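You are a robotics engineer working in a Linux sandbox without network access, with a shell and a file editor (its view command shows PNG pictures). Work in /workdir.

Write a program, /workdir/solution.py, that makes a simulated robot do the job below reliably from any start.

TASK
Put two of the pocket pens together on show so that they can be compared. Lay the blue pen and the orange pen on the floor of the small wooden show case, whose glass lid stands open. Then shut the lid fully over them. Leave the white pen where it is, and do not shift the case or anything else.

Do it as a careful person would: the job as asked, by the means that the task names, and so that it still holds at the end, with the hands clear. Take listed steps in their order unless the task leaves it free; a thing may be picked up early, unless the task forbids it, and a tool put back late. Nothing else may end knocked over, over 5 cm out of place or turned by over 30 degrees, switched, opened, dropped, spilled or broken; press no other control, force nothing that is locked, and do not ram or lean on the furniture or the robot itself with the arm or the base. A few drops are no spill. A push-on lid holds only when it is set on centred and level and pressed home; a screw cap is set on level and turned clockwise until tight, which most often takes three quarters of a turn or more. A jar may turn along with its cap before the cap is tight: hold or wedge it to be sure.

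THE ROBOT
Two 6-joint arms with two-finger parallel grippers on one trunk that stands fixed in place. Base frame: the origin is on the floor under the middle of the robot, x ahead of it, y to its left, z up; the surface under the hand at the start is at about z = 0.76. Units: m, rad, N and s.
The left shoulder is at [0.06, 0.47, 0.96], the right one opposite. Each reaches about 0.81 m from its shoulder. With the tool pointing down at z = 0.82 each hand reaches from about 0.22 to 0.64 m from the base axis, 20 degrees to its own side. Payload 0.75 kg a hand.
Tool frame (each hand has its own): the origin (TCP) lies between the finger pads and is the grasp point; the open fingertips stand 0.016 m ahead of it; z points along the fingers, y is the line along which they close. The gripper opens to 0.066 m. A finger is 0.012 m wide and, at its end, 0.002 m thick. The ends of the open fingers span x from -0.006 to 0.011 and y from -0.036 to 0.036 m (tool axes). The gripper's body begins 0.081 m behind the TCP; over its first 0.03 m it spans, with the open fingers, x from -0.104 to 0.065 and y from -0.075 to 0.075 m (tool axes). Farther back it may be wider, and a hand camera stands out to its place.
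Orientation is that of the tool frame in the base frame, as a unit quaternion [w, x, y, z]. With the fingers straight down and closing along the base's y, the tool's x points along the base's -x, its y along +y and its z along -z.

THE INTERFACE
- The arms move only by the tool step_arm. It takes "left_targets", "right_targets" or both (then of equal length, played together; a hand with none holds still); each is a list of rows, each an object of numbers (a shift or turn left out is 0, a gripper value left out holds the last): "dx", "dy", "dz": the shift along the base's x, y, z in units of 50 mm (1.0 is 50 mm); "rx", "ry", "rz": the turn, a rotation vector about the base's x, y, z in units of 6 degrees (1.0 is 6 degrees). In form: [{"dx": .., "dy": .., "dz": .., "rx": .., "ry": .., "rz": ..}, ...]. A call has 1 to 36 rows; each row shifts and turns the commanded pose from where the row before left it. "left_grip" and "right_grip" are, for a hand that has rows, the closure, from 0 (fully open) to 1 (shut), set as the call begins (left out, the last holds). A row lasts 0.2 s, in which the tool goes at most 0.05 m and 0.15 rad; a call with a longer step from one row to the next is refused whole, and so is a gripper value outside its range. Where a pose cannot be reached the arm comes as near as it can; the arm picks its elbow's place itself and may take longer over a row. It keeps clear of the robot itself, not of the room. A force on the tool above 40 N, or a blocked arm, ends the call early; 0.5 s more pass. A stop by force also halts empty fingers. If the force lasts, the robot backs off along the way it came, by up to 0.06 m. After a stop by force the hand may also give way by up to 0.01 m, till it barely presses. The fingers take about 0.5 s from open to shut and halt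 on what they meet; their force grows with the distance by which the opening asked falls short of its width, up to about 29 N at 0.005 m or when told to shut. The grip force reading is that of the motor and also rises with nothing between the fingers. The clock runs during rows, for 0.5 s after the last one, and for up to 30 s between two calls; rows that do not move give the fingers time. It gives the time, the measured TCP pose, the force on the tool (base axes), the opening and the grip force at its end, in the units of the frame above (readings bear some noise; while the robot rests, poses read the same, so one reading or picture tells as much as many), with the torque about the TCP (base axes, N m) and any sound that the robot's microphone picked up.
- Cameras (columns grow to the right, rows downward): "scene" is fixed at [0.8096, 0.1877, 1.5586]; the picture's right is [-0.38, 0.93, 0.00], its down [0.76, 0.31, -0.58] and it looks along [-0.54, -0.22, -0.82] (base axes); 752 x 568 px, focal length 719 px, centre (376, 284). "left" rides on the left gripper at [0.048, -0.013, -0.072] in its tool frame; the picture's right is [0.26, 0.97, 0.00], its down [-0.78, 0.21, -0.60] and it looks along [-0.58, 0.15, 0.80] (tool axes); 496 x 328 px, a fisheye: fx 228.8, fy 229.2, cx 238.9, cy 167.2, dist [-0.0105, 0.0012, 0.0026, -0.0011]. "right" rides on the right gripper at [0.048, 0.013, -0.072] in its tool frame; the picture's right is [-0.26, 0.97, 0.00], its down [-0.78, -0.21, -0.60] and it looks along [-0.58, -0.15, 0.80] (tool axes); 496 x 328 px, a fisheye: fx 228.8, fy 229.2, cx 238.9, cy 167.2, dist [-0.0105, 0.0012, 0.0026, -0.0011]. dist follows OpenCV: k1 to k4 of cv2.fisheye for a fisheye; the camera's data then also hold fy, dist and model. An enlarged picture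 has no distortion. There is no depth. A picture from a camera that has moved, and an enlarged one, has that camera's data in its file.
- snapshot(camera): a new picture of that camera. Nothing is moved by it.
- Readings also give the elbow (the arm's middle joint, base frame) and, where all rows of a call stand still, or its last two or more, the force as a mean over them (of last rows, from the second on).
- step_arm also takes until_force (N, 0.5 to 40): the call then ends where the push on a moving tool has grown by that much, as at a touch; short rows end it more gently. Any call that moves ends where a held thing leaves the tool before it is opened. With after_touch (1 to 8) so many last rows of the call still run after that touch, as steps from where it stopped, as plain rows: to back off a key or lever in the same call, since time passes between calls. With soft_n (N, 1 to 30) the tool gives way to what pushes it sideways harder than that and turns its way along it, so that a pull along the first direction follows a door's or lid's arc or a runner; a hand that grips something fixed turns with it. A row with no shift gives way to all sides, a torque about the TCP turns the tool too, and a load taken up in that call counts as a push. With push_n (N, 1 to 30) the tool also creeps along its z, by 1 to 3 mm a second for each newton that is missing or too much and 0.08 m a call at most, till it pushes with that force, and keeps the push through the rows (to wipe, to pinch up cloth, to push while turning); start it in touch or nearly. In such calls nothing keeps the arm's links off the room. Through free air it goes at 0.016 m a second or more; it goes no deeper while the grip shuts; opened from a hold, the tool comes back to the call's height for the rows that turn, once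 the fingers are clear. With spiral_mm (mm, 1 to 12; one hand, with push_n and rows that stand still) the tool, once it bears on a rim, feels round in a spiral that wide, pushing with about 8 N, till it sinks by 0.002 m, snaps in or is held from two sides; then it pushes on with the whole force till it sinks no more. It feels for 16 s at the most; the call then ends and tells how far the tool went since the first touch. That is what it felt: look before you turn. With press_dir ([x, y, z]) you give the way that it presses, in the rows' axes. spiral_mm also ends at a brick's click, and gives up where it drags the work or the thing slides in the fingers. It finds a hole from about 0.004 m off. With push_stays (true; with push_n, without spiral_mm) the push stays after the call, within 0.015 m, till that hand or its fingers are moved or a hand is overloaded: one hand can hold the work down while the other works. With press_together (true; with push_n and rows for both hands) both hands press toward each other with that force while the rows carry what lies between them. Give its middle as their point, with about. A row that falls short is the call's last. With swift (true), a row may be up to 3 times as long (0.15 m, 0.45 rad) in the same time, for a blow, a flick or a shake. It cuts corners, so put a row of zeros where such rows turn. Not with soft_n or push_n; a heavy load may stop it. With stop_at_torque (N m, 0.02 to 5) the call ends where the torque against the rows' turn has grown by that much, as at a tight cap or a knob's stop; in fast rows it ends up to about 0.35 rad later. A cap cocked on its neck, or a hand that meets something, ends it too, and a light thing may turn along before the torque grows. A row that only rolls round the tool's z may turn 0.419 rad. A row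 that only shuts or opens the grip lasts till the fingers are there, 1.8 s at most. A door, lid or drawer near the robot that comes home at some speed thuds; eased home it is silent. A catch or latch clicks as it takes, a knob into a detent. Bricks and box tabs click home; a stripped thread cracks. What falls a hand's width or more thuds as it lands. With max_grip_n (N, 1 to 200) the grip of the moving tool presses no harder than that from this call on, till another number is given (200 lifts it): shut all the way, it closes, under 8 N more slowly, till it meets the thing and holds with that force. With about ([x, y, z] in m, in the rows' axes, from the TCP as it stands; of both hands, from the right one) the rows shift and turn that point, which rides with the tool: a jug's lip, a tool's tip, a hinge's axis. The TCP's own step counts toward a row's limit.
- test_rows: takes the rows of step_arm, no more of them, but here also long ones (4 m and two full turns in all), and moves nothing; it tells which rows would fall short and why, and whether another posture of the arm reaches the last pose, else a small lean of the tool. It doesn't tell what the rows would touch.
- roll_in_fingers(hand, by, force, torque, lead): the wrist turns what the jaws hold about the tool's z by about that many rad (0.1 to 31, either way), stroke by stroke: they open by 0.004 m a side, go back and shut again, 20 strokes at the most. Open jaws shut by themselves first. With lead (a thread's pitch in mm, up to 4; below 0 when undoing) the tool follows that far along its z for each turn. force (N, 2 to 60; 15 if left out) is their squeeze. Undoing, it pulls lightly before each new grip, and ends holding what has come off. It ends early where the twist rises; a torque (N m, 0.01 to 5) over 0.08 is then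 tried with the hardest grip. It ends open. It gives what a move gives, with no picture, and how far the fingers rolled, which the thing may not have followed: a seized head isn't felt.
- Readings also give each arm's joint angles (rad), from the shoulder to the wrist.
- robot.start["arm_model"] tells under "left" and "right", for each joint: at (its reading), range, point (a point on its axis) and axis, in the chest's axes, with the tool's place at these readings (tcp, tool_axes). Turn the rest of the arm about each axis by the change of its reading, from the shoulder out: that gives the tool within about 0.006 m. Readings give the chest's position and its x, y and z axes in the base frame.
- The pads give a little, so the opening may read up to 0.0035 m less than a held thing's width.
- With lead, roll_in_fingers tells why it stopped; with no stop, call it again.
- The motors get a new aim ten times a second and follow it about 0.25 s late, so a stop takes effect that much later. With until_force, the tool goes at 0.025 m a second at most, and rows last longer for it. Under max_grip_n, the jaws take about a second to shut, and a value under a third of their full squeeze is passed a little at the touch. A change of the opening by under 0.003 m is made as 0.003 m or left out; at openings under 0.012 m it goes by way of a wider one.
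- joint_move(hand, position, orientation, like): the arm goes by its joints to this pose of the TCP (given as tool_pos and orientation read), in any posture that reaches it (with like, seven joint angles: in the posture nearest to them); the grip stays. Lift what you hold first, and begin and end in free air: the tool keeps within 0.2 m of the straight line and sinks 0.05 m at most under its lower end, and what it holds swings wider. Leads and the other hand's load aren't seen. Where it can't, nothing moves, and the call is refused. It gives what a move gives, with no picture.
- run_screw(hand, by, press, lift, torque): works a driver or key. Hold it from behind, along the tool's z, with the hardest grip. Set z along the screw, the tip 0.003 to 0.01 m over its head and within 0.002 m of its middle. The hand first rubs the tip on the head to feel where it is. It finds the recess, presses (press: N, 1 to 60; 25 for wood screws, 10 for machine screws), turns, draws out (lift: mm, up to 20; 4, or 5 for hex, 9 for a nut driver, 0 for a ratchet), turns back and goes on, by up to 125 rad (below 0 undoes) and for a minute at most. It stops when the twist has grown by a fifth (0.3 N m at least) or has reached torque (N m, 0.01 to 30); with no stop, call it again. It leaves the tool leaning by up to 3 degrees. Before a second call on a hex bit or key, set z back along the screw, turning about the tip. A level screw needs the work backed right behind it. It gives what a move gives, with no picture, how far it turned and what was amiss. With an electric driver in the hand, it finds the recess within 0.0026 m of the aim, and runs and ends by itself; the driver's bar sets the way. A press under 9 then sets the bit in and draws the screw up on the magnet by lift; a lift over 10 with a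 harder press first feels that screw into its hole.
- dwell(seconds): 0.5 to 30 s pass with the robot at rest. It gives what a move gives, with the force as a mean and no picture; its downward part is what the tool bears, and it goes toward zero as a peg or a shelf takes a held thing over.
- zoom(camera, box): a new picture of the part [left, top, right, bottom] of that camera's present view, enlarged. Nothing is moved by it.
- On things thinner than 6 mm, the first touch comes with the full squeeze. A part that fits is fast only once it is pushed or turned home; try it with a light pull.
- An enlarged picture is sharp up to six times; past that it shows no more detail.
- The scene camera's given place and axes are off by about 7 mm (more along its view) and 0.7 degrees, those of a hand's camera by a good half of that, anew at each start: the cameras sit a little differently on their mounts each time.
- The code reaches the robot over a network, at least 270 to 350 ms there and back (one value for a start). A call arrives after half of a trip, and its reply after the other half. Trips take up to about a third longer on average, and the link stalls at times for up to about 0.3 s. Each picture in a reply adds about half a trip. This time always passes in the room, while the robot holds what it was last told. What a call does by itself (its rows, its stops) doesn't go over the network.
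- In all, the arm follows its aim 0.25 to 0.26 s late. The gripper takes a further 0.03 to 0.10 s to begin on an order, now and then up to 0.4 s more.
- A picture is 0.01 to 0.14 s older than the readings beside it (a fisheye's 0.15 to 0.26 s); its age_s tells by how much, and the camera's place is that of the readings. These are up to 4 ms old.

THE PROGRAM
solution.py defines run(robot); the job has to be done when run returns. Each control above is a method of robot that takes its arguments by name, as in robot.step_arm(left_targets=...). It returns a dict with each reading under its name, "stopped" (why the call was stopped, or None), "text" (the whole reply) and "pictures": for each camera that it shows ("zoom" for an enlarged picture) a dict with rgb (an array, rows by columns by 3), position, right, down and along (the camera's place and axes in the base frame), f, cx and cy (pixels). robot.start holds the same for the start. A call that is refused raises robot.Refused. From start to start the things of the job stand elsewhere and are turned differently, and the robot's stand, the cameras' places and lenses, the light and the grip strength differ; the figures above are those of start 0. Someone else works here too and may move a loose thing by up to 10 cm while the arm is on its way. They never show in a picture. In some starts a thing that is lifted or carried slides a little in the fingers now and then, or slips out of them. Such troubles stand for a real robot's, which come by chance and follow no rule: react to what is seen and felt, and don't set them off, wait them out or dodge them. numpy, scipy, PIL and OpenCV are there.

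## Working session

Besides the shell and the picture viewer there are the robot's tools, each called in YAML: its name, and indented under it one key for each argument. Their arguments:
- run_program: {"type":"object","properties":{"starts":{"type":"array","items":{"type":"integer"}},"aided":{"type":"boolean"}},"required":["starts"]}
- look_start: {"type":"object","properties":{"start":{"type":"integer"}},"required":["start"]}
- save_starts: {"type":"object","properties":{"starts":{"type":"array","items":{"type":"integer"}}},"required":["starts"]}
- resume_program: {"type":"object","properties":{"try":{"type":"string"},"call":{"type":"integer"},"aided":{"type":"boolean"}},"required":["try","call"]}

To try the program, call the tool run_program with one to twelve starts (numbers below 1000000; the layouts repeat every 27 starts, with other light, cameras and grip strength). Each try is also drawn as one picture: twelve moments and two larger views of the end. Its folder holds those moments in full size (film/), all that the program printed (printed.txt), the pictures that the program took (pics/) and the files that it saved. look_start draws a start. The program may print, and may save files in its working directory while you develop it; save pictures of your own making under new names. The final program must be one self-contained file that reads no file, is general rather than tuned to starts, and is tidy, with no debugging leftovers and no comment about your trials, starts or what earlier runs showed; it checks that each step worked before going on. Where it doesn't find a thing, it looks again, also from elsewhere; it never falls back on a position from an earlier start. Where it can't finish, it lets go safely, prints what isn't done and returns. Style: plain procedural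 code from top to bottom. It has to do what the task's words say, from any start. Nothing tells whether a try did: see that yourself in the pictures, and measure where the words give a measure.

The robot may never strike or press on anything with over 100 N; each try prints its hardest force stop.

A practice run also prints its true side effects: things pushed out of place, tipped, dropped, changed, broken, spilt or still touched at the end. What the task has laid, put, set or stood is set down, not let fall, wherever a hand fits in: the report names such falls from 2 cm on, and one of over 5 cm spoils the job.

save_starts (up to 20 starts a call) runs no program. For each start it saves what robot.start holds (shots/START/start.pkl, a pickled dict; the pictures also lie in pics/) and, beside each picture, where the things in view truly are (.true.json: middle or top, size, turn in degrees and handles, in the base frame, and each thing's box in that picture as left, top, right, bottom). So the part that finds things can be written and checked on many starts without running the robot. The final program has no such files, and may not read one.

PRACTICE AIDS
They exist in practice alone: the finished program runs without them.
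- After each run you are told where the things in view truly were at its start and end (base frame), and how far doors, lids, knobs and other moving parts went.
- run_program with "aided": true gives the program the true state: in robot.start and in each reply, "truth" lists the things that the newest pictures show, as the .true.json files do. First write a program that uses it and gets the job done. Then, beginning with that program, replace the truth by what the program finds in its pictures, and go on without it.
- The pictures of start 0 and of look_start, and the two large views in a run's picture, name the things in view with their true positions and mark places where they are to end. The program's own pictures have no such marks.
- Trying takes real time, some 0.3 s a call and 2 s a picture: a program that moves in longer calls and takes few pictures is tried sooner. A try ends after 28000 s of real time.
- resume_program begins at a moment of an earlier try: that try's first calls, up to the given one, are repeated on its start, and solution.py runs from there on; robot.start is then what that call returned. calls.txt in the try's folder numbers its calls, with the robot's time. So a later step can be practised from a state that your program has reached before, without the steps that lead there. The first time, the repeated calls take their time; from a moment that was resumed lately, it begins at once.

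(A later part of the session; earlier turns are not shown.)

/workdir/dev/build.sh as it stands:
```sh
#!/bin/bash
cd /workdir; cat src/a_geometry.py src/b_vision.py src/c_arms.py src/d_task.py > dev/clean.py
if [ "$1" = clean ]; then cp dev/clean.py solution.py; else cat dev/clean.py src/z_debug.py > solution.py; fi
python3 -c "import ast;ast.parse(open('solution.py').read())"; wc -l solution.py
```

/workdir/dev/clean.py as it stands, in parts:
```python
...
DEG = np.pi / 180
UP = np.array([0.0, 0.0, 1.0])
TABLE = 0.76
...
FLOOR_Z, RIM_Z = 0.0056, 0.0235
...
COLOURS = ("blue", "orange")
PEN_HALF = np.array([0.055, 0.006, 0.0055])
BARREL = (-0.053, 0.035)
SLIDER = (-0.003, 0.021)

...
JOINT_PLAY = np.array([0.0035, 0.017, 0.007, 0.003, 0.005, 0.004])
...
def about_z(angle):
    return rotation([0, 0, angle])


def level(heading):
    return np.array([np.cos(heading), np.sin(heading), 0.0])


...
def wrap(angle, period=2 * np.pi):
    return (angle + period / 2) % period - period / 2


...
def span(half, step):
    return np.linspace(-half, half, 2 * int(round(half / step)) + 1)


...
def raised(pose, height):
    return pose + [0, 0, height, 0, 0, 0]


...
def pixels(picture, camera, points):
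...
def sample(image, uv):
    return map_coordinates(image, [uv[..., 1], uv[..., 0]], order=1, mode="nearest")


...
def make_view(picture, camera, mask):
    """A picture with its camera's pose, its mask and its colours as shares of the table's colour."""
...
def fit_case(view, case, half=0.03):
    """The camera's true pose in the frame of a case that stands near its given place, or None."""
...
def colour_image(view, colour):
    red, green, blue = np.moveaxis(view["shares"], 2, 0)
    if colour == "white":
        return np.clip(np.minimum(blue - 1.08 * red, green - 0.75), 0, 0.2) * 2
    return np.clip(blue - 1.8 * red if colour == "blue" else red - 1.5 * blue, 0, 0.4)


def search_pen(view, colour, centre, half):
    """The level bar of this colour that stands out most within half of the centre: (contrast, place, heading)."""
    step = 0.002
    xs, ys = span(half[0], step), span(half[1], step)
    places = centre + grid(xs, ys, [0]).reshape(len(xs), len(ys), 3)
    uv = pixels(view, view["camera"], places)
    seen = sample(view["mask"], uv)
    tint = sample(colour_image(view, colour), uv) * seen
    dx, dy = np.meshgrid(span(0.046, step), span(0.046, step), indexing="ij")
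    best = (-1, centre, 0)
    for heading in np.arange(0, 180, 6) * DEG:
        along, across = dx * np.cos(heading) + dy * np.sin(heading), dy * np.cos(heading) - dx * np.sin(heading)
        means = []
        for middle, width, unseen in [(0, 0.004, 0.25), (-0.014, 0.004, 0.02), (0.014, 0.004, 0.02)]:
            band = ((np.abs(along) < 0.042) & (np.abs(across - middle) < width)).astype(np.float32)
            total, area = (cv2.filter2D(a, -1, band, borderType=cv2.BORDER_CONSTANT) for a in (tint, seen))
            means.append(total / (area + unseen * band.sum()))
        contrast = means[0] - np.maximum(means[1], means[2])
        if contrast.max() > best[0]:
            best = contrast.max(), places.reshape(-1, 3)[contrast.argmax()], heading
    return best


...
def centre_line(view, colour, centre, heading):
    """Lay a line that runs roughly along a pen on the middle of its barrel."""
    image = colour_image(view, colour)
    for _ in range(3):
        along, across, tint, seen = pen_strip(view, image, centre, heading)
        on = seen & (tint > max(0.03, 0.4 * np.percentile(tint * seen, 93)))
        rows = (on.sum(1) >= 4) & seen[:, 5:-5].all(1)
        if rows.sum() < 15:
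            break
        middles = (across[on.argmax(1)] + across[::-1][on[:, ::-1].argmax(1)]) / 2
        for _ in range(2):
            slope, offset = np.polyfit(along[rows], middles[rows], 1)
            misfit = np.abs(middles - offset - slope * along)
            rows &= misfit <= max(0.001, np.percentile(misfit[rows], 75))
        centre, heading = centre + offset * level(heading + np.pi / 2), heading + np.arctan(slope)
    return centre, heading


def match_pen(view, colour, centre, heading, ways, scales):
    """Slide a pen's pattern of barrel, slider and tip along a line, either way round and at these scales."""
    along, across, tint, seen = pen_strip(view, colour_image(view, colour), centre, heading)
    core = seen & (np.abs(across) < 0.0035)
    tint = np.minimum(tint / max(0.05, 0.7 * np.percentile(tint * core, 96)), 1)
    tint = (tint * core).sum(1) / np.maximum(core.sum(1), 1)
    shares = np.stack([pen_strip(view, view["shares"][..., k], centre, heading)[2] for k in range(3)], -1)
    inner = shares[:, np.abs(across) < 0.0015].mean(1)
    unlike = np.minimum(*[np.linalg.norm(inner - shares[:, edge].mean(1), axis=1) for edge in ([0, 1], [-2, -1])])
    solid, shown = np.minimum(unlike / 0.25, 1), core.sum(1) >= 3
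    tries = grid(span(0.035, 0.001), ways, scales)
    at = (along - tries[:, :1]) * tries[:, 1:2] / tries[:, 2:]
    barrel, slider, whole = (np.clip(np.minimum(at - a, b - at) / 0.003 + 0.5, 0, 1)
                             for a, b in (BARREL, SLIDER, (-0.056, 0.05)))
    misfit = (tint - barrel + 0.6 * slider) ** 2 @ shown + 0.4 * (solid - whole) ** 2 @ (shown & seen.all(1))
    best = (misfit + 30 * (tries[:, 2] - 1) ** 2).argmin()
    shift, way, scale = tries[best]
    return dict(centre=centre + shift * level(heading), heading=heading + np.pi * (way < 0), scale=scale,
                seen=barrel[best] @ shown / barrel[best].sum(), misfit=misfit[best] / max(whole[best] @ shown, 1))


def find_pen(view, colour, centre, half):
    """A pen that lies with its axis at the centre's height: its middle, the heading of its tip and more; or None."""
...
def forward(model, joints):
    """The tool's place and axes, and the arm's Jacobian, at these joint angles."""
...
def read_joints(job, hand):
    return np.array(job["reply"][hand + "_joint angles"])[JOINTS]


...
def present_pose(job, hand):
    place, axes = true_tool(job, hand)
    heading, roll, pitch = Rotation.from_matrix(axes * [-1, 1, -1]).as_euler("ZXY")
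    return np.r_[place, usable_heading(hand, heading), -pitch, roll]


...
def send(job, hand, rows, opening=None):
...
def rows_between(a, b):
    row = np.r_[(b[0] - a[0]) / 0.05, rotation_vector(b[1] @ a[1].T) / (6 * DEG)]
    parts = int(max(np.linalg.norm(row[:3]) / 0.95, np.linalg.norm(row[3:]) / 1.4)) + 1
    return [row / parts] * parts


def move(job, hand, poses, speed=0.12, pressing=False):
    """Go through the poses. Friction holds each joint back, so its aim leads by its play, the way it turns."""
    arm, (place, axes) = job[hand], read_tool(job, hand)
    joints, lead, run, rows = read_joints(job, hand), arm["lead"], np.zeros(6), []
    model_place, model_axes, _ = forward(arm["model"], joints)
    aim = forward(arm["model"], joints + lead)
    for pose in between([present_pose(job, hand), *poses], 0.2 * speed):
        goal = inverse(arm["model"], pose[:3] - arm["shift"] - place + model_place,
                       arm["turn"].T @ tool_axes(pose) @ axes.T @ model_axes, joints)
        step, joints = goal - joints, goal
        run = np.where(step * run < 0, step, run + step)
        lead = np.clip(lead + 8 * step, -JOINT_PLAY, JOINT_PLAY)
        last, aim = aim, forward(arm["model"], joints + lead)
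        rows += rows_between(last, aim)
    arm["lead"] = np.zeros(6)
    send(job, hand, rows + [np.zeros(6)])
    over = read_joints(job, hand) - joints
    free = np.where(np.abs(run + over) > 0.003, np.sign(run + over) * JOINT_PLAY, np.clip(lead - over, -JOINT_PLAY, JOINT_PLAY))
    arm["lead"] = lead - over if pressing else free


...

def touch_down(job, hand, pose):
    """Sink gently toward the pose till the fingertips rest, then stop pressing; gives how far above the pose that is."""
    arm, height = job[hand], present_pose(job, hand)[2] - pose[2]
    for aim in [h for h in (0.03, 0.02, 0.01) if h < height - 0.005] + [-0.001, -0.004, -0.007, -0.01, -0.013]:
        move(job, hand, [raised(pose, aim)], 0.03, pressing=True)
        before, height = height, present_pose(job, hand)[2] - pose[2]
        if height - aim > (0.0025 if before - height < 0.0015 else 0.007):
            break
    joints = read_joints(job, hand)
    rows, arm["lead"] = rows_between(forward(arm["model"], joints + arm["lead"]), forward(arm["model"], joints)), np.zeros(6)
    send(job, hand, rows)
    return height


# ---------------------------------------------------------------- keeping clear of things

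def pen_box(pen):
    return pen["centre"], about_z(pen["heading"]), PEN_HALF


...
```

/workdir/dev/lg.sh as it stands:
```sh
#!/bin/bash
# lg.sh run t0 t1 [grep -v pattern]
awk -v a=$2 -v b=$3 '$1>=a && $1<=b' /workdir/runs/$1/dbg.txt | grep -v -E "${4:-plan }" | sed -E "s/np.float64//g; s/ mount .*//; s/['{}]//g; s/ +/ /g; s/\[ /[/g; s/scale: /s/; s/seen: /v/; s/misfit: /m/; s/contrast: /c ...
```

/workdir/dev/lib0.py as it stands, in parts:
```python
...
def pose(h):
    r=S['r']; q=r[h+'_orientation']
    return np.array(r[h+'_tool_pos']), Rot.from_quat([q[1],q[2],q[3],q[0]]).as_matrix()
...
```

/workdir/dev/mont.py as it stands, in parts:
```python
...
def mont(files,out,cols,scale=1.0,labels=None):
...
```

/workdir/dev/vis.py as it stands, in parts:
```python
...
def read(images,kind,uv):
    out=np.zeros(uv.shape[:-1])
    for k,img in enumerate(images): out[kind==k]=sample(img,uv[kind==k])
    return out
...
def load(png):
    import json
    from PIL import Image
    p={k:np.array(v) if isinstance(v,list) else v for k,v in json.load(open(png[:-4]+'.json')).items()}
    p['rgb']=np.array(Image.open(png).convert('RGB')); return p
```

```bash
cd /workdir && cat src/d_task.py
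```

```text
# ---------------------------------------------------------------- looking

def hand_view(job, hand):
    """A new view from the hand's camera. Pictures of the open fingers also refine its place on the gripper."""
    arm, opening = job[hand], job["reply"][hand + "_opening"]
    picture = job["robot"].snapshot(camera=hand)["pictures"][hand]
    if opening > WIDE - 0.001 and arm["mount_points"] < 52:
        arm["brightest"] = np.maximum(arm["brightest"], picture["rgb"])
        mount, fitting = fit_mount(picture, arm["brightest"], arm["given_mount"])
        if fitting > arm["mount_points"]:
            arm.update(mount=mount, mount_points=fitting)
    place, axes = true_tool(job, hand)
    camera = axes @ arm["mount"][0], place + axes @ arm["mount"][1]
    return make_view(picture, camera, picture_mask(picture, arm["mount"], opening))


def overviews(job):
    """Views of the table with both arms out of the way: the scene camera's, then the hands' from high up."""
    for hand in SIDE:
        park(job, hand)
    picture = job["robot"].snapshot(camera="scene")["pictures"]["scene"]
    yield make_view(picture, camera_pose(picture), picture_mask(picture))
    for x, y in [(0.33, 0.2), (0.33, 0.03), (0.29, 0.32), (0.42, 0.15)]:
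        for hand, side in SIDE.items():
            park(job, other(hand))
            move(job, hand, [np.array([x, side * y, TABLE + 0.23, 0, -5 * DEG, 0])], 0.15)
            yield hand_view(job, hand)


def survey(job, colours):
    """Find the case and the pens of these colours, from as many views as it takes."""
    for view in overviews(job):
        case = find_case(view)
        if case and (not job["case"] or np.linalg.norm(case["origin"] - job["case"]["origin"]) > 0.04):
            job["case"] = case
            job["left"]["calibrated"] = job["right"]["calibrated"] = False
        for colour in set(colours) - set(job["pens"]):
            pen = find_pen(view, colour, np.array([0.42, 0, TABLE + PEN_HALF[2]]), (0.24, 0.42))
            if pen and pen["misfit"] < 0.3:
                job["pens"][colour] = pen
        if job["case"] and set(colours) <= set(job["pens"]):
            return
    if not job["case"] or not set(colours) & set(job["pens"]):
        raise RuntimeError("the case or a pen is nowhere to be seen")


def other(hand):
    return "left" if hand == "right" else "right"


def case_pose(job, hand, place, lean, roll):
    """The pose at a place in the case's frame that looks along the hinge and is tipped by roll away from the lid."""
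    case = job["case"]
    heading = rotation_vector(case["axes"])[2] - SIDE[hand] * 90 * DEG
    return np.r_[case["origin"] + case["axes"] @ place, heading, lean, SIDE[hand] * roll]


def go_over_case(job, hand, back):
    """Take the open hand to where its camera sees the whole case, and give that view."""
    poses = [case_pose(job, hand, [-0.025 - back, SIDE[hand] * (0.04 + back), 0.115 + back], lean, lean)
             for lean in np.arange(10, 36, 5) * DEG]
    travel(job, hand, max(poses, key=lambda pose: min(spare_reach(job, hand, [pose]), 0.01)), tolerance=0.01)
    set_opening(job, hand, WIDE)
    return hand_view(job, hand)


def calibrate(job, hand, view, half):
    """Measure the error of the tool's reading against the case, which the view shows; False if it doesn't."""
    arm, case = job[hand], job["case"]
    fitted = fit_case(view, case, half)
    if fitted is None:
        return False
    camera = case["axes"] @ fitted[0], case["origin"] + case["axes"] @ fitted[1]
    axes = camera[0] @ arm["mount"][0].T
    read_place, read_axes = read_tool(job, hand)
    arm.update(turn=axes @ read_axes.T, shift=camera[1] - axes @ arm["mount"][1] - read_place, calibrated=True)
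    if not job[other(hand)]["calibrated"]:
        job[other(hand)]["shift"] = arm["shift"] * [1, 1, 0]
    view["camera"] = camera
    return True


def lies_on_floor(case, pen):
    ends = (pen["centre"] + np.outer([-0.052, 0.052], level(pen["heading"])) - case["origin"]) @ case["axes"]
    return (np.abs(ends[:, :2]) < FLOOR_HALF + 0.002).all() and abs(pen["scale"] - 1) < 0.09


def inspect_case(job, hand):
    """Look into the open case: calibrate the hand by it and note which pens lie on its floor."""
    park(job, other(hand))
    for back in (0, 0.03):
        view = go_over_case(job, hand, back)
        if calibrate(job, hand, view, 0.06):
            break
    else:
        job["case"] = None
        raise RuntimeError("the open case is not where it was")
    case = job["case"]
    for colour in COLOURS:
        pen = find_pen(view, colour, case["origin"] + (FLOOR_Z + PEN_HALF[2]) * UP, (0.1, 0.11))
        if pen and pen["misfit"] < 0.2 and pen["contrast"] > 0.11 and np.linalg.norm(pen["centre"] - case["origin"]) < 0.1:
            job["pens"][colour] = dict(pen, laid=lies_on_floor(case, pen))
        elif job["pens"].get(colour, {}).get("laid"):
            del job["pens"][colour]


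# ---------------------------------------------------------------- choosing how to hold a pen

def on_support(pose, offset):
    """From the point under a pen's middle to the pose that holds it offset nearer, the fingertips touching down."""
    axes = tool_axes(pose)
    tips = grid(PAD_X + span(0.0046, 0.0046), [-0.008, 0.008], [TIP_Z])
    height = -(tips @ axes[2]).min()
    pad = axes @ [PAD_X, 0, (PEN_HALF[2] - height - PAD_X * axes[2, 0]) / axes[2, 2]]
    return np.r_[pose[:3] + PEN_HALF[2] * UP - offset * level(pose[3]) - pad, pose[3:]]


def grip_pose(job, pen, heading, lean, roll, offset):
    case = job["case"]
    heading += wrap(pen["heading"] - heading, np.pi)
    spot = (pen["centre"] - offset * level(heading) - case["origin"]) @ case["axes"]
    support = TABLE + FLOOR_Z * (np.abs(spot[:2]) < CASE_HALF).all()
    return on_support(np.r_[pen["centre"][:2], support, heading, lean, roll], offset)


def look_pose(grip):
    return grip + np.r_[-0.07 * tool_axes(grip)[:, 2] - 0.025 * level(grip[3]), 0, 0, 0]


def merit(gap, reach):
    """Room round the hand and spare reach count up to what is enough; a lack of either counts heavily."""
    return min(gap, 0.008) + 0.2 * min(reach, 0.03) + 4 * min(gap, 0) + 4 * min(reach, 0)


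def plan_laying(job, hand, colour, lean):
    """Where across the floor to lay the pen and how far to tip the hand from the lid: (merit, x, roll)."""
    boxes, points, plans = obstacles(job, hand, colour), hand_points(RELEASE_OPENING), []
    first = not any(pen.get("laid") for name, pen in job["pens"].items() if name != colour)
    for x, roll in grid(np.arange(0.016, 0.025, 0.004) if first else span(0.028, 0.004), np.arange(5, 31, 5) * DEG):
        pose = on_support(case_pose(job, hand, [x, 0, FLOOR_Z], lean, roll), GRIP_OFFSET)
        poses = [pose, raised(pose, CARRY_HEIGHT)]
        plans.append((merit(clearance(poses, points, boxes), spare_reach(job, hand, poses)) - 0.004 * roll, x, roll))
    return max(plans)


def plan_grip(job, hand, colour):
    """The best way for this hand to take the pen so that it can also lay it: (merit, (heading, lean, roll, offset))."""
    pen, boxes, plans = job["pens"][colour], obstacles(job, hand, colour), []
    narrow, wide = hand_points(PICK_OPENING), hand_points(WIDE)
    headings = [usable_heading(hand, pen["heading"] + turn) for turn in (0, np.pi)]
    for lean in np.array([5, 15, 22, 30]) * DEG:
        laying = plan_laying(job, hand, colour, lean)[0]
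        for heading, roll, extra in grid(headings, span(20 * DEG, 10 * DEG), [0, 0.015, -0.015]):
            way = heading, lean, roll, GRIP_OFFSET + extra
            grip = grip_pose(job, pen, *way)
            gap = min(clearance([grip, raised(grip, CARRY_HEIGHT)], narrow, boxes), clearance([look_pose(grip)], wide, boxes))
            cost = 0.004 * abs(lean - 15 * DEG) + 0.015 * abs(roll) + 0.2 * abs(extra) + 0.001 * abs(heading + SIDE[hand] * 1.2)
            plans.append((laying + merit(gap, spare_reach(job, hand, [grip, look_pose(grip)])) - cost, way))
    return max(plans)


# ---------------------------------------------------------------- the steps of the job

def look_for_pen(job, hand, colour, half):
    """Find the pen again near where it was, and the white one if it lies near; gives how far the pen has moved."""
    view, before = hand_view(job, hand), job["pens"].pop(colour)
    pen = find_pen(view, colour, before["centre"], (half, half))
    if pen is None:
        raise RuntimeError(f"the {colour} pen is not where it was")
    job["pens"][colour] = pen
    if half > 0.1:
        job["pens"].pop("white", None)
        white = find_pen(view, "white", pen["centre"], (half, half))
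        if white:
            job["pens"]["white"] = white
    return np.linalg.norm(pen["centre"] - before["centre"]) + 0.05 * abs(wrap(pen["heading"] - before["heading"], np.pi))


def holding(job, hand):
    return 0.004 < job["reply"][hand + "_opening"] < 0.017


def pick_up(job, hand, colour):
    """Grip the pen where it lies; gives the hold: its lean, its offset and whether the tip points away."""
    for _ in range(4):
        value, way = plan_grip(job, hand, colour)
        if value < -0.03:
            raise RuntimeError(f"the {hand} hand can't get at the {colour} pen")
        look = look_pose(grip_pose(job, job["pens"][colour], *way))
        if distance(present_pose(job, hand), look) < 0.02:
            break
        travel(job, hand, look, tolerance=0.008)
        look_for_pen(job, hand, colour, 0.13)
    pen = job["pens"][colour]
    set_opening(job, hand, PICK_OPENING)
    for _ in range(3):
        hover = raised(grip_pose(job, dict(pen), *way), 0.022)
        travel(job, hand, hover, speed=0.08, tolerance=0.002)
        if look_for_pen(job, hand, colour, 0.04) > 0.025:
            raise RuntimeError(f"the {colour} pen has moved")
        seen, across = job["pens"][colour], level(pen["heading"] + np.pi / 2)
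        pen = dict(pen, centre=pen["centre"] + across * ((seen["centre"] - pen["centre"]) @ across),
                   heading=pen["heading"] + wrap(seen["heading"] - pen["heading"], np.pi))
        grip = grip_pose(job, pen, *way)
        if distance(raised(grip, 0.022), present_pose(job, hand)) < 0.008:
            break
    if touch_down(job, hand, grip) > 0.008:
        raise RuntimeError(f"the fingers came down on something beside the {colour} pen")
    set_opening(job, hand, 0)
    del job["pens"][colour]
    if not holding(job, hand):
        raise RuntimeError(f"the fingers missed the {colour} pen")
    here = present_pose(job, hand)
    return dict(lean=here[4], offset=(pen["centre"] - here[:3]) @ level(here[3]) - (grip_pose(job, pen, *way[:3], 0)[:3] - pen["centre"]) @ -level(here[3]),
                tip=np.sign(level(pen["heading"]) @ level(here[3])))


def held_pen(hold):
    """The held pen's middle and the way of its far end, in the tool frame."""
    pose = on_support(np.array([0, 0, 0, 0, hold["lean"], 0]), hold["offset"])
    axes = tool_axes(pose)
    return (PEN_HALF[2] * UP - pose[:3]) @ axes, axes[0]


def check_hold(job, hand, colour, hold):
    """Measure how far along the pen the fingers hold it; gives the view."""
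    if not holding(job, hand):
        raise RuntimeError(f"the {colour} pen has slipped out")
    view, (place, axes), (middle, far) = hand_view(job, hand), true_tool(job, hand), held_pen(hold)
    centre, far = place + axes @ middle, axes @ far
    heading = np.arctan2(far[1], far[0])
    pen = match_pen(view, colour, centre + 0.004 * UP, heading, [hold["tip"]], [1])
    hold["offset"] += (pen["centre"] - centre) @ level(heading)
    return view


def lay_in_case(job, hand, colour, hold):
    """Carry the held pen low over the table into the case, set it on the floor and let go."""
    settle(job, hand, [raised(present_pose(job, hand), CARRY_HEIGHT)], 0.05, 0.003)
    check_hold(job, hand, colour, hold)
    _, x, roll = plan_laying(job, hand, colour, hold["lean"])
    spot = case_pose(job, hand, [x, 0, FLOOR_Z], hold["lean"], roll)
    for _ in range(4):
        middle, far = held_pen(hold)
        pose = on_support(spot, hold["offset"])
        travel(job, hand, raised(pose, CARRY_HEIGHT - FLOOR_Z), middle + np.outer(span(0.055, 0.011), far), 0.08, 0.002)
        check_hold(job, hand, colour, hold)
        if distance(pose, on_support(spot, hold["offset"])) < 0.003:
            break
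    if touch_down(job, hand, on_support(spot, hold["offset"])) > 0.008:
        raise RuntimeError("the hand came down on something in the case")
    check_hold(job, hand, colour, hold)
    release(job, hand)


def release(job, hand):
    """Open just wide enough and draw the fingers up, clear of the case's rim."""
    set_opening(job, hand, max(RELEASE_OPENING, job["reply"][hand + "_opening"]))
    here = present_pose(job, hand)
    move(job, hand, [here + np.r_[-0.02 * tool_axes(here)[:, 2] + 0.03 * UP, 0, 0, 0]], 0.05)


def lid_pose(job, hand, tilts, angle, across):
    """The pose that has the lid's tab, at this angle, between the fingers and so far across toward the far one."""
    lean, first_roll, last_roll = tilts
    roll = np.interp(angle, [20 * DEG, 90 * DEG], [last_roll, first_roll])
    overlap = np.interp(angle, [0, 30 * DEG, LID_OPEN], [0.0072 / np.sin(last_roll), 0.024, 0.018]) / np.cos(lean)
    pose = case_pose(job, hand, HINGE + lid_axes(angle) @ [TAB_END, 0, 0.003], lean, roll)
    pose[:3] -= tool_axes(pose) @ [PAD_X, SIDE[hand] * across, TIP_Z - overlap]
    return pose


def lid_stages(job, hand, tilts):
    """Openings and poses: straddle the tab, tip the lid over, lower it on the near finger, slide from under it."""
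    def arc(across, *angles):
        return [lid_pose(job, hand, tilts, angle * DEG, across) for angle in angles]

    straddle, clear = arc(0.018, 100)[0], arc(-WIDE / 2, 0)[0] - np.r_[0.012 * job["case"]["axes"][:, 0], 0, 0, 0]
    return [(WIDE, [raised(straddle, 0.04)]),
            (WIDE, [straddle] + arc(0.031, 97, 92, 86)),
            (0.028, arc(0.012, 76, 70) + arc(0, 60) + arc(-0.014, 50)),
            (WIDE, arc(-WIDE / 2, 39, 32, 25)),
            (WIDE, arc(-WIDE / 2, 18, 12)),
            (WIDE, arc(-WIDE / 2, 6, 0)),
            (WIDE, [clear, raised(clear, 0.06)])]


def plan_lid(job, hand):
    """The stages with the flattest finger under the tab that the beam and the arm's reach allow: (merit, stages)."""
    plans, points = [], hand_points(WIDE)
    for tilts in grid([5, 15, 22, 30], [10, 20, 30], np.arange(15, 36, 2.5)) * DEG:
        stages = lid_stages(job, hand, tilts)
        poses = [pose for _, way in stages for pose in way]
        gap, reach = clearance(poses[-4:], points, [beam(job, hand)]), spare_reach(job, hand, poses)
        plans.append((merit(gap + 0.008, reach) + tilts @ [-0.008, -0.006, 0.015], stages))
    return max(plans, key=lambda plan: plan[0])


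def shut_lid(job, hand):
    """Ease the lid shut, then look at what angle it stands."""
    (_, (above,)), *stages = plan_lid(job, hand)[1]
    travel(job, hand, above)
    for opening, poses in stages:
        set_opening(job, hand, opening)
        move(job, hand, poses, 0.04)
    job["case"]["lid"] = 0
    view = go_over_case(job, hand, 0)
    job["case"]["lid"] = max(np.array([0, 6, 12, 25, 50, 75, 85, 100]) * DEG,
                             key=lambda angle: search_case(view, dict(job["case"], lid=angle), (0.006, 0.006), 0.002, [0])[0])


def let_go(job, hand):
    """Set down whatever the hand holds and draw it back from the table."""
    here = present_pose(job, hand)
    if holding(job, hand):
        touch_down(job, hand, raised(here, TABLE + TIP_Z - here[2]))
    if here[2] < TABLE + 0.1:
        release(job, hand)


def next_step(job):
    """Do the next thing that isn't done: lay a pen and check it, or shut the lid."""
    loose = [colour for colour in COLOURS if not job["pens"].get(colour, {}).get("laid")]
    if not job["case"] or not set(loose) <= set(job["pens"]):
        survey(job, loose)
    if not loose:
        hand = max(SIDE, key=lambda hand: plan_lid(job, hand)[0] + 0.004 * (hand == job["hand"]))
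    else:
        colour = next(colour for colour in loose if colour in job["pens"])
        hand = max(SIDE, key=lambda hand: plan_grip(job, hand, colour)[0])
    if hand != job["hand"] or not job[hand]["calibrated"]:
        job["hand"] = hand
        inspect_case(job, hand)
    elif loose:
        lay_in_case(job, hand, colour, pick_up(job, hand, colour))
        inspect_case(job, hand)
    else:
        shut_lid(job, hand)


def run(robot):
    job = dict(robot=robot, reply=robot.start, case=None, pens={}, hand=None)
    for hand in SIDE:
        picture, (place, axes) = robot.start["pictures"][hand], read_tool(job, hand)
        camera = camera_pose(picture)
        mount = axes.T @ camera[0], axes.T @ (camera[1] - place)
        job[hand] = dict(model=dict(robot.start["arm_model"][hand], chest=np.array(robot.start["chest position"])),
                         lead=np.zeros(6), shift=np.zeros(3), turn=np.eye(3), calibrated=False,
                         given_mount=mount, mount=mount, mount_points=20, brightest=picture["rgb"])
    for _ in range(20):
        if job["case"] and job["case"]["lid"] < 60 * DEG:
            break
        try:
            next_step(job)
        except (RuntimeError, robot.Refused) as trouble:
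            print("Trying again:", trouble)
            for hand in SIDE:
                let_go(job, hand)
            job["hand"] = None
    for hand in SIDE:
        park(job, hand)
    undone = [f"the {colour} pen is not on the case's floor" for colour in COLOURS if not job["pens"].get(colour, {}).get("laid")]
    if not job["case"] or job["case"]["lid"] > 0:
        undone.append("the lid is not shut")
    print("Not done: " + "; ".join(undone) if undone else "Both pens lie in the case and its lid is shut.")
```

View /workdir/start0/pics/000_scene.png

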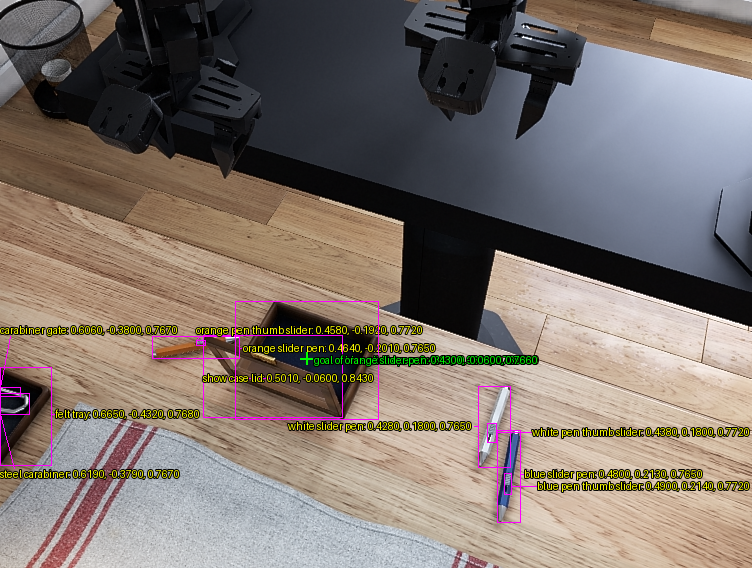

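```bash
cd /workdir && ls runs runs/007_start1 && cat dev/mv.py && dev/lg.sh 007_start1 0 400 "plan |move|white"
```

```text
runs:
003_start0
004_start0
005_start2
005_start29
006_start2
007_start0
007_start1
007_start2

runs/007_start1:
calls.txt
dbg.txt
film
film.png
pics
printed.txt
solution.py
views.pkl
import pickle,sys,numpy as np,cv2
sys.path.insert(0,'dev'); from mont import mont
exec(open('dev/clean.py').read())
ims=[];lab=[]
for spec in sys.argv[3:]:
    run,_,ids=spec.partition(':'); V=pickle.load(open(f'runs/{run}/views.pkl','rb'))
    for i in ([int(a) for a in ids.split(',')] if ids else range(len(V))):
        d=V[i]; v=d['view']; im=v['rgb'].copy(); m=picture_mask(v,d['arm']['mount'],d['reply'][d['hand']+'_opening'])
        e=cv2.morphologyEx(m.astype(np.uint8),cv2.MORPH_GRADIENT,np.ones((2,2),np.uint8))>0; im[e]=(im[e]*.5+[0,100,0]).astype(np.uint8)
        ims.append(im); lab.append(f"{run[4:]} {i} {d['hand'][0]} {d['tag'][0]}")
mont(ims,'dev/m1.png',int(sys.argv[1]),float(sys.argv[2]),lab)
 5.6 find blue [20.1 164.8 5.5] 61 s1.0, v1.0, m0.12, c0.3 true [23. 158. 5. 60. 0.]
 5.6 find orange [45.2 -217.1 5.5] 27 s1.0, v1.0, m0.14, c0.3 true [40. -218. 5. 27. 0.]
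 13.0 view 0 left [go_over_case, inspect_case]
 13.0 calibrate True [5.2 -3.1 0.9] [-0.7 -0.2 1.9]
 13.0 find blue None
 13.0 find orange [76.6 -50. 11.1] 273 s1.34, v1.0, m0.24, c0.08 true [40. -218. 5. 27. 0.]
 17.5 view 1 left [look_for_pen, pick_up]
 17.5 find blue [23.2 157.9 5.5] 62 s1.04, v1.0, m0.13, c0.26 true [23. 158. 5. 60. 0.]
 22.1 view 2 left [look_for_pen, pick_up]
 22.1 find blue [13.9 144.1 5.5] 241 s1.0, v1.0, m0.23, c0.26 true [23. 158. 5. 60. 0.]
 28.1 touch 1.0
 29.6 grip 0.0111 21.7
 29.6 picked lean: (0.2668), offset: (0.0104), tip: (-1.0)
 31.5 view 3 left [check_hold, lay_in_case]
 31.5 hold lean: 0.2669, offset: 0.0055, tip: -1.0 est [30.7 160.4 46.5] true [29. 156. 43. 60. 3.]
 38.3 view 4 left [check_hold, lay_in_case]
 38.3 hold lean: 0.2669, offset: 0.0055, tip: -1.0 est [17.4 0.7 46.9] true [19. -5. 44. 89. 21.]
 46.2 touch 1.2
 46.2 view 5 left [check_hold, lay_in_case]
 46.2 hold lean: 0.2669, offset: 0.0065, tip: -1.0 est [19.9 -3.2 15.4] true [21. -8. 12. 89. 21.]
 53.5 view 6 left [go_over_case, inspect_case]
 53.5 calibrate True [6.4 -3. 1.1] [-0.6 -0. 1.7]
 53.5 find blue [22.1 -6. 11.1] 91 s1.02, v1.0, m0.07, c0.17 true [23. -8. 11. 90. 0.]
 53.5 find orange [75.5 -49. 11.1] 273 s1.34, v1.0, m0.38, c0.07 true [41. -218. 5. 27. 0.]
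 65.7 view 7 right [go_over_case, inspect_case]
 65.7 calibrate True [8.9 -11.6 1.2] [1.7 3.3 -6.1]
 65.7 find blue [22.6 -5. 11.1] 90 s1.0, v1.0, m0.05, c0.19 true [23. -8. 11. 90. 0.]
 65.7 find orange [73.6 -7. 11.1] 270 s1.34, v1.0, m0.31, c0.06 true [41. -218. 5. 27. 0.]
 72.2 view 8 right [look_for_pen, pick_up]
 72.2 find orange [44.1 -216.6 5.5] 28 s0.98, v1.0, m0.12, c0.22 true [41. -218. 5. 27. 0.]
 78.2 view 9 right [look_for_pen, pick_up]
 78.2 find orange [-3.8 -241.4 5.5] 208 s1.04, v0.75, m0.29, c0.26 true [41. -218. 5. 27. 0.]
 86.0 view 10 right [go_over_case, inspect_case]
 86.0 calibrate True [8.8 -11.5 1.2] [1.4 3.3 -6.1]
 86.0 find blue [22.4 -5. 11.1] 90 s1.0, v1.0, m0.04, c0.2 true [23. -8. 11. 90. 0.]
 86.0 find orange None
 92.5 view 11 right [look_for_pen, pick_up]
 92.5 find orange [41.7 -214.5 5.5] 28 s0.94, v1.0, m0.15, c0.19 true [41. -218. 5. 27. 0.]
 95.4 view 12 right [look_for_pen, pick_up]
 95.4 find orange [43.5 -216. 5.5] 28 s0.96, v1.0, m0.12, c0.23 true [41. -218. 5. 27. 0.]
 100.1 view 13 right [look_for_pen, pick_up]
 100.1 find orange [28.6 -224.1 5.5] 208 s0.98, v1.0, m0.22, c0.25 true [41. -218. 5. 27. 0.]
 105.9 touch 1.6
 107.3 grip 0.0111 22.1
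 107.3 picked lean: (0.2865), offset: (0.0072), tip: (1.0)
 109.2 view 14 right [check_hold, lay_in_case]
 109.2 hold lean: 0.2866, offset: 0.0052, tip: 1.0 est [38.8 -216.5 45. ] true [39. -216. 43. 27. 2.]
 116.3 view 15 right [check_hold, lay_in_case]
 116.3 hold lean: 0.2866, offset: 0.0072, tip: 1.0 est [-12.3 0.4 43.2] true [-10. -1. 42. 90. 7.]
 122.6 touch 6.7
 122.6 view 16 right [check_hold, lay_in_case]
 122.6 hold lean: 0.2866, offset: 0.0082, tip: 1.0 est [-9.7 0.8 19.2] true [-7. -2. 18. 90. 8.]
 129.5 view 17 right [go_over_case, inspect_case]
 129.5 calibrate True [9.3 -12. 1.1] [1.6 3.4 -6. ]
 129.5 find blue [23.1 -5. 11.1] 90 s1.0, v1.0, m0.04, c0.21 true [23. -8. 11. 90. 0.]
 129.5 find orange [-6.2 2. 11.1] 91 s1.0, v1.0, m0.11, c0.31 true [-5. -2. 11. 90. 60.]
 140.3 view 18 left [go_over_case, inspect_case]
 140.3 calibrate True [6.7 -2.5 1.2] [-0.6 -0. 1.7]
 140.3 find blue [22.6 -6. 11.1] 90 s1.04, v1.0, m0.06, c0.24 true [23. -8. 11. 90. 0.]
 140.3 find orange [-6.1 -0. 11.1] 91 s1.02, v1.0, m0.13, c0.32 true [-5. -2. 11. 90. 60.]
 167.4 view 19 left [go_over_case, shut_lid]
 167.4 lid 0.0 -0.0
 172.5 PRINT Both pens lie in the case and its lid is shut.
```

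```bash
cd /workdir && cat > dev/t11.py <<'EOF'
import pickle,sys,numpy as np,cv2
sys.path.insert(0,'dev'); from mont import mont
exec(open('dev/clean.py').read())
np.set_printoptions(precision=1,suppress=True,linewidth=200)
ims=[];lab=[]
for run,i,col in [('007_start1',1,'blue'),('007_start1',2,'blue'),('007_start1',8,'orange'),('007_start1',9,'orange'),('007_start1',13,'orange')]:
    d=pickle.load(open(f'runs/{run}/views.pkl','rb'))[i]; v=d['view']; v=make_view(v,v['camera'],v['mask'])
    pen=d['pens'][col]
    ims.append(v['rgb']); lab.append(f'{i}')
    al,ac=span(.085,.0004),span(.02,.0004)
    places=pen['centre']+0.003*UP+al[None,:,None]*level(pen['heading'])+ac[:,None,None]*level(pen['heading']+np.pi/2)
    uv=pixels(v,v['camera'],places)
    s=np.stack([sample(v['rgb'][...,k].astype(float),uv) for k in range(3)],-1)
    t=sample(colour_image(v,col),uv)*600; m=sample(v['mask'],uv)*255
    im=np.zeros((328,496,3)); im[:101,:len(al)]=s; im[105:206,:len(al)]=t[...,None]; im[210:311,:len(al)]=m[...,None]
    ims.append(im.astype(np.uint8)); lab.append('')
mont(ims,'dev/m1.png',4,0.75,lab)
EOF
python3 dev/t11.py
```

```text
(no output)
```

View /workdir/dev/m1.png

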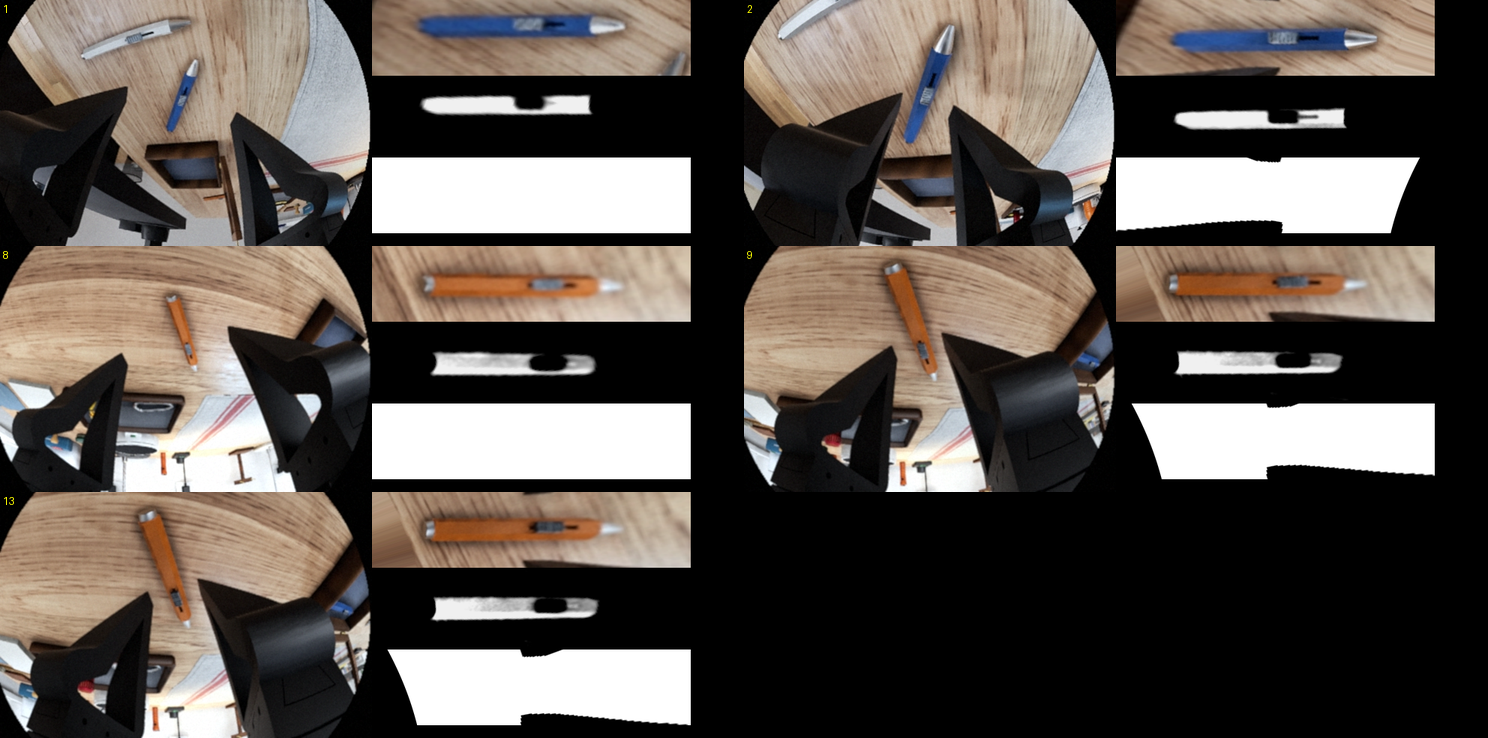

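```bash
cd /workdir && cat > dev/e1.py <<'EOF'
import sys; sys.path.insert(0,'dev'); from ed import *
sub('g','''BARREL = (-0.053, 0.035)
SLIDER = (-0.003, 0.021)''','''BARREL, SLIDER, WHOLE_PEN = (-0.050, 0.038), (0.0, 0.024), (-0.054, 0.052)''')
sub('v','(BARREL, SLIDER, (-0.056, 0.05))','(BARREL, SLIDER, WHOLE_PEN)')
sub('v','''    step = 0.002
    xs, ys = span(half[0], step), span(half[1], step)
''','''    step, border = 0.002, 23
    xs, ys = span(half[0] + border * step, step), span(half[1] + border * step, step)
''')
sub('v','''    dx, dy = np.meshgrid(span(0.046, step), span(0.046, step), indexing="ij")
''','''    dx, dy = np.meshgrid(span(border * step, step), span(border * step, step), indexing="ij")
    inner = np.s_[border:-border, border:-border]
''')
sub('v','''        contrast = means[0] - np.maximum(means[1], means[2])
        if contrast.max() > best[0]:
            best = contrast.max(), places.reshape(-1, 3)[contrast.argmax()], heading''','''        contrast = (means[0] - np.maximum(means[1], means[2]))[inner]
        if contrast.max() > best[0]:
            best = contrast.max(), places[inner].reshape(-1, 3)[contrast.argmax()], heading''')
sub('v','''        centre, heading = centre + offset * level(heading + np.pi / 2), heading + np.arctan(slope)
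''','''        centre, heading = centre + offset * level(heading + np.pi / 2), heading + np.arctan(slope)
        centre = centre + along[rows][[0, -1]].mean() * level(heading)
''')
# moving
sub('c','def move(job, hand, poses, speed=0.12, pressing=False):\n    """Go through the poses. Friction holds each joint back, so its aim leads by its play, the way it turns."""',
 'def move(job, hand, poses, speed=0.12):\n    """Go through the poses; gives how far the joints\' aim then lies ahead of them.\n\n    Friction holds each joint back, so its aim leads by its play, the way it turns.\n    """')
sub('c','''    free = np.where(np.abs(run + over) > 0.003, np.sign(run + over) * JOINT_PLAY, np.clip(lead - over, -JOINT_PLAY, JOINT_PLAY))
    arm["lead"] = lead - over if pressing else free
''','''    arm["lead"] = JOINT_PLAY * np.where(np.abs(run + over) > 0.003, np.sign(run + over), np.clip((lead - over) / JOINT_PLAY, -1, 1))
    return lead - over
''')
rep('c','def touch_down','# ------','''def touch_down(job, hand, pose):
    """Sink in short steps till the fingertips rest, then stop pressing; gives how far above the pose that is."""
    arm, height, friction = job[hand], present_pose(job, hand)[2] - pose[2], 10
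    for _ in range(14):
        aim = height - np.clip(0.45 * height, 0.003, 0.012)
        lead = move(job, hand, [raised(pose, aim)], 0.03)
        height, push = present_pose(job, hand)[2] - pose[2], job["reply"][hand + "_contact_force"][2]
        if height - aim < 0.0012 and push < friction + 4:
            friction = push
        elif push > friction + 2.5:
            break
        if height < -0.012:
            break
    joints, arm["lead"] = read_joints(job, hand), np.zeros(6)
    send(job, hand, rows_between(forward(arm["model"], joints + lead), forward(arm["model"], joints)))
    return height


''')
EOF
python3 dev/e1.py && dev/build.sh && cat > dev/t12.py <<'EOF'
import pickle,sys,numpy as np,cv2,glob
exec(open('dev/clean.py').read())
np.set_printoptions(precision=1,suppress=True,linewidth=200)
for run in sys.argv[1:]:
  for i,d in enumerate(pickle.load(open(f'runs/{run}/views.pkl','rb'))):
    if d['tag'][0]!='look_for_pen' and d['tag'][1]!='inspect_case': continue
    v=d['view']; v=make_view(v,v['camera'],v['mask']); T=d['truth']; case=d['case']
    if d['tag'][1]=='inspect_case':
        f=fit_case(v,case,0.06); v['camera']=case["axes"] @ f[0], case["origin"] + case["axes"] @ f[1]
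    for col in COLOURS:
        t=T[col+' slider pen']; tc=np.array(t['centre'])-[*T['show case']['centre'][:2],TABLE]
        if d['tag'][0]=='look_for_pen':
            if col!={'left':'blue','right':'orange'}[d['hand']] or col not in d['pens']: continue
            p=find_pen(v,col,d['pens'][col]['centre'],(.04,.04))
        else:
            p=find_pen(v,col,case['origin']+(FLOOR_Z+PEN_HALF[2])*UP,(.06,.07))
            if np.abs(tc[:2]).max()>.07:
                if p: print(run,i,col,'false',{k:round(float(x),2) for k,x in p.items() if k not in('centre','heading')})
                continue
        e=(p['centre']-case['origin']-tc)@about_z(t['yaw']*DEG)*1000
        eye=v['camera'][1]; far=np.sign((p['centre']-eye)@level(t['yaw']*DEG))
        print(run,i,col,d['tag'][0][:4],'err',e,'tipfar',far,round(wrap(p['heading']-t['yaw']*DEG)/DEG),{k:round(float(x),2) for k,x in p.items() if k not in('centre','heading')})
EOF
python3 dev/t12.py 006_start2 007_start0 007_start1 007_start2
```

```text
1071 solution.py
006_start2 0 orange false {'scale': 1.06, 'seen': 1.0, 'misfit': 0.33, 'contrast': 0.06}
006_start2 1 blue look err [-5.8 -1.4  0.5] tipfar -1.0 1 {'scale': 1.02, 'seen': 1.0, 'misfit': 0.09, 'contrast': 0.26}
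006_start2 2 blue look err [-4.4 -0.   0.5] tipfar -1.0 1 {'scale': 1.04, 'seen': 1.0, 'misfit': 0.04, 'contrast': 0.27}
006_start2 3 orange false {'scale': 1.04, 'seen': 1.0, 'misfit': 0.3, 'contrast': 0.07}
006_start2 4 blue look err [-6.4 -1.   0.5] tipfar -1.0 1 {'scale': 1.02, 'seen': 1.0, 'misfit': 0.09, 'contrast': 0.25}
006_start2 5 blue look err [-5.4  0.8  0.5] tipfar -1.0 1 {'scale': 1.04, 'seen': 1.0, 'misfit': 0.05, 'contrast': 0.27}
006_start2 9 blue go_o err [-1.9  1.6  0.1] tipfar -1.0 2 {'scale': 1.02, 'seen': 1.0, 'misfit': 0.06, 'contrast': 0.22}
006_start2 9 orange false {'scale': 1.14, 'seen': 1.0, 'misfit': 0.28, 'contrast': 0.07}
006_start2 10 blue go_o err [0.5 1.6 0.1] tipfar 1.0 0 {'scale': 1.02, 'seen': 1.0, 'misfit': 0.04, 'contrast': 0.23}
006_start2 10 orange false {'scale': 1.2, 'seen': 1.0, 'misfit': 0.22, 'contrast': 0.07}Traceback (most recent call last):
  File "/workdir/dev/t12.py", line 20, in <module>
    e=(p['centre']-case['origin']-tc)@about_z(t['yaw']*DEG)*1000
       ~^^^^^^^^^^
TypeError: 'NoneType' object is not subscriptable
```

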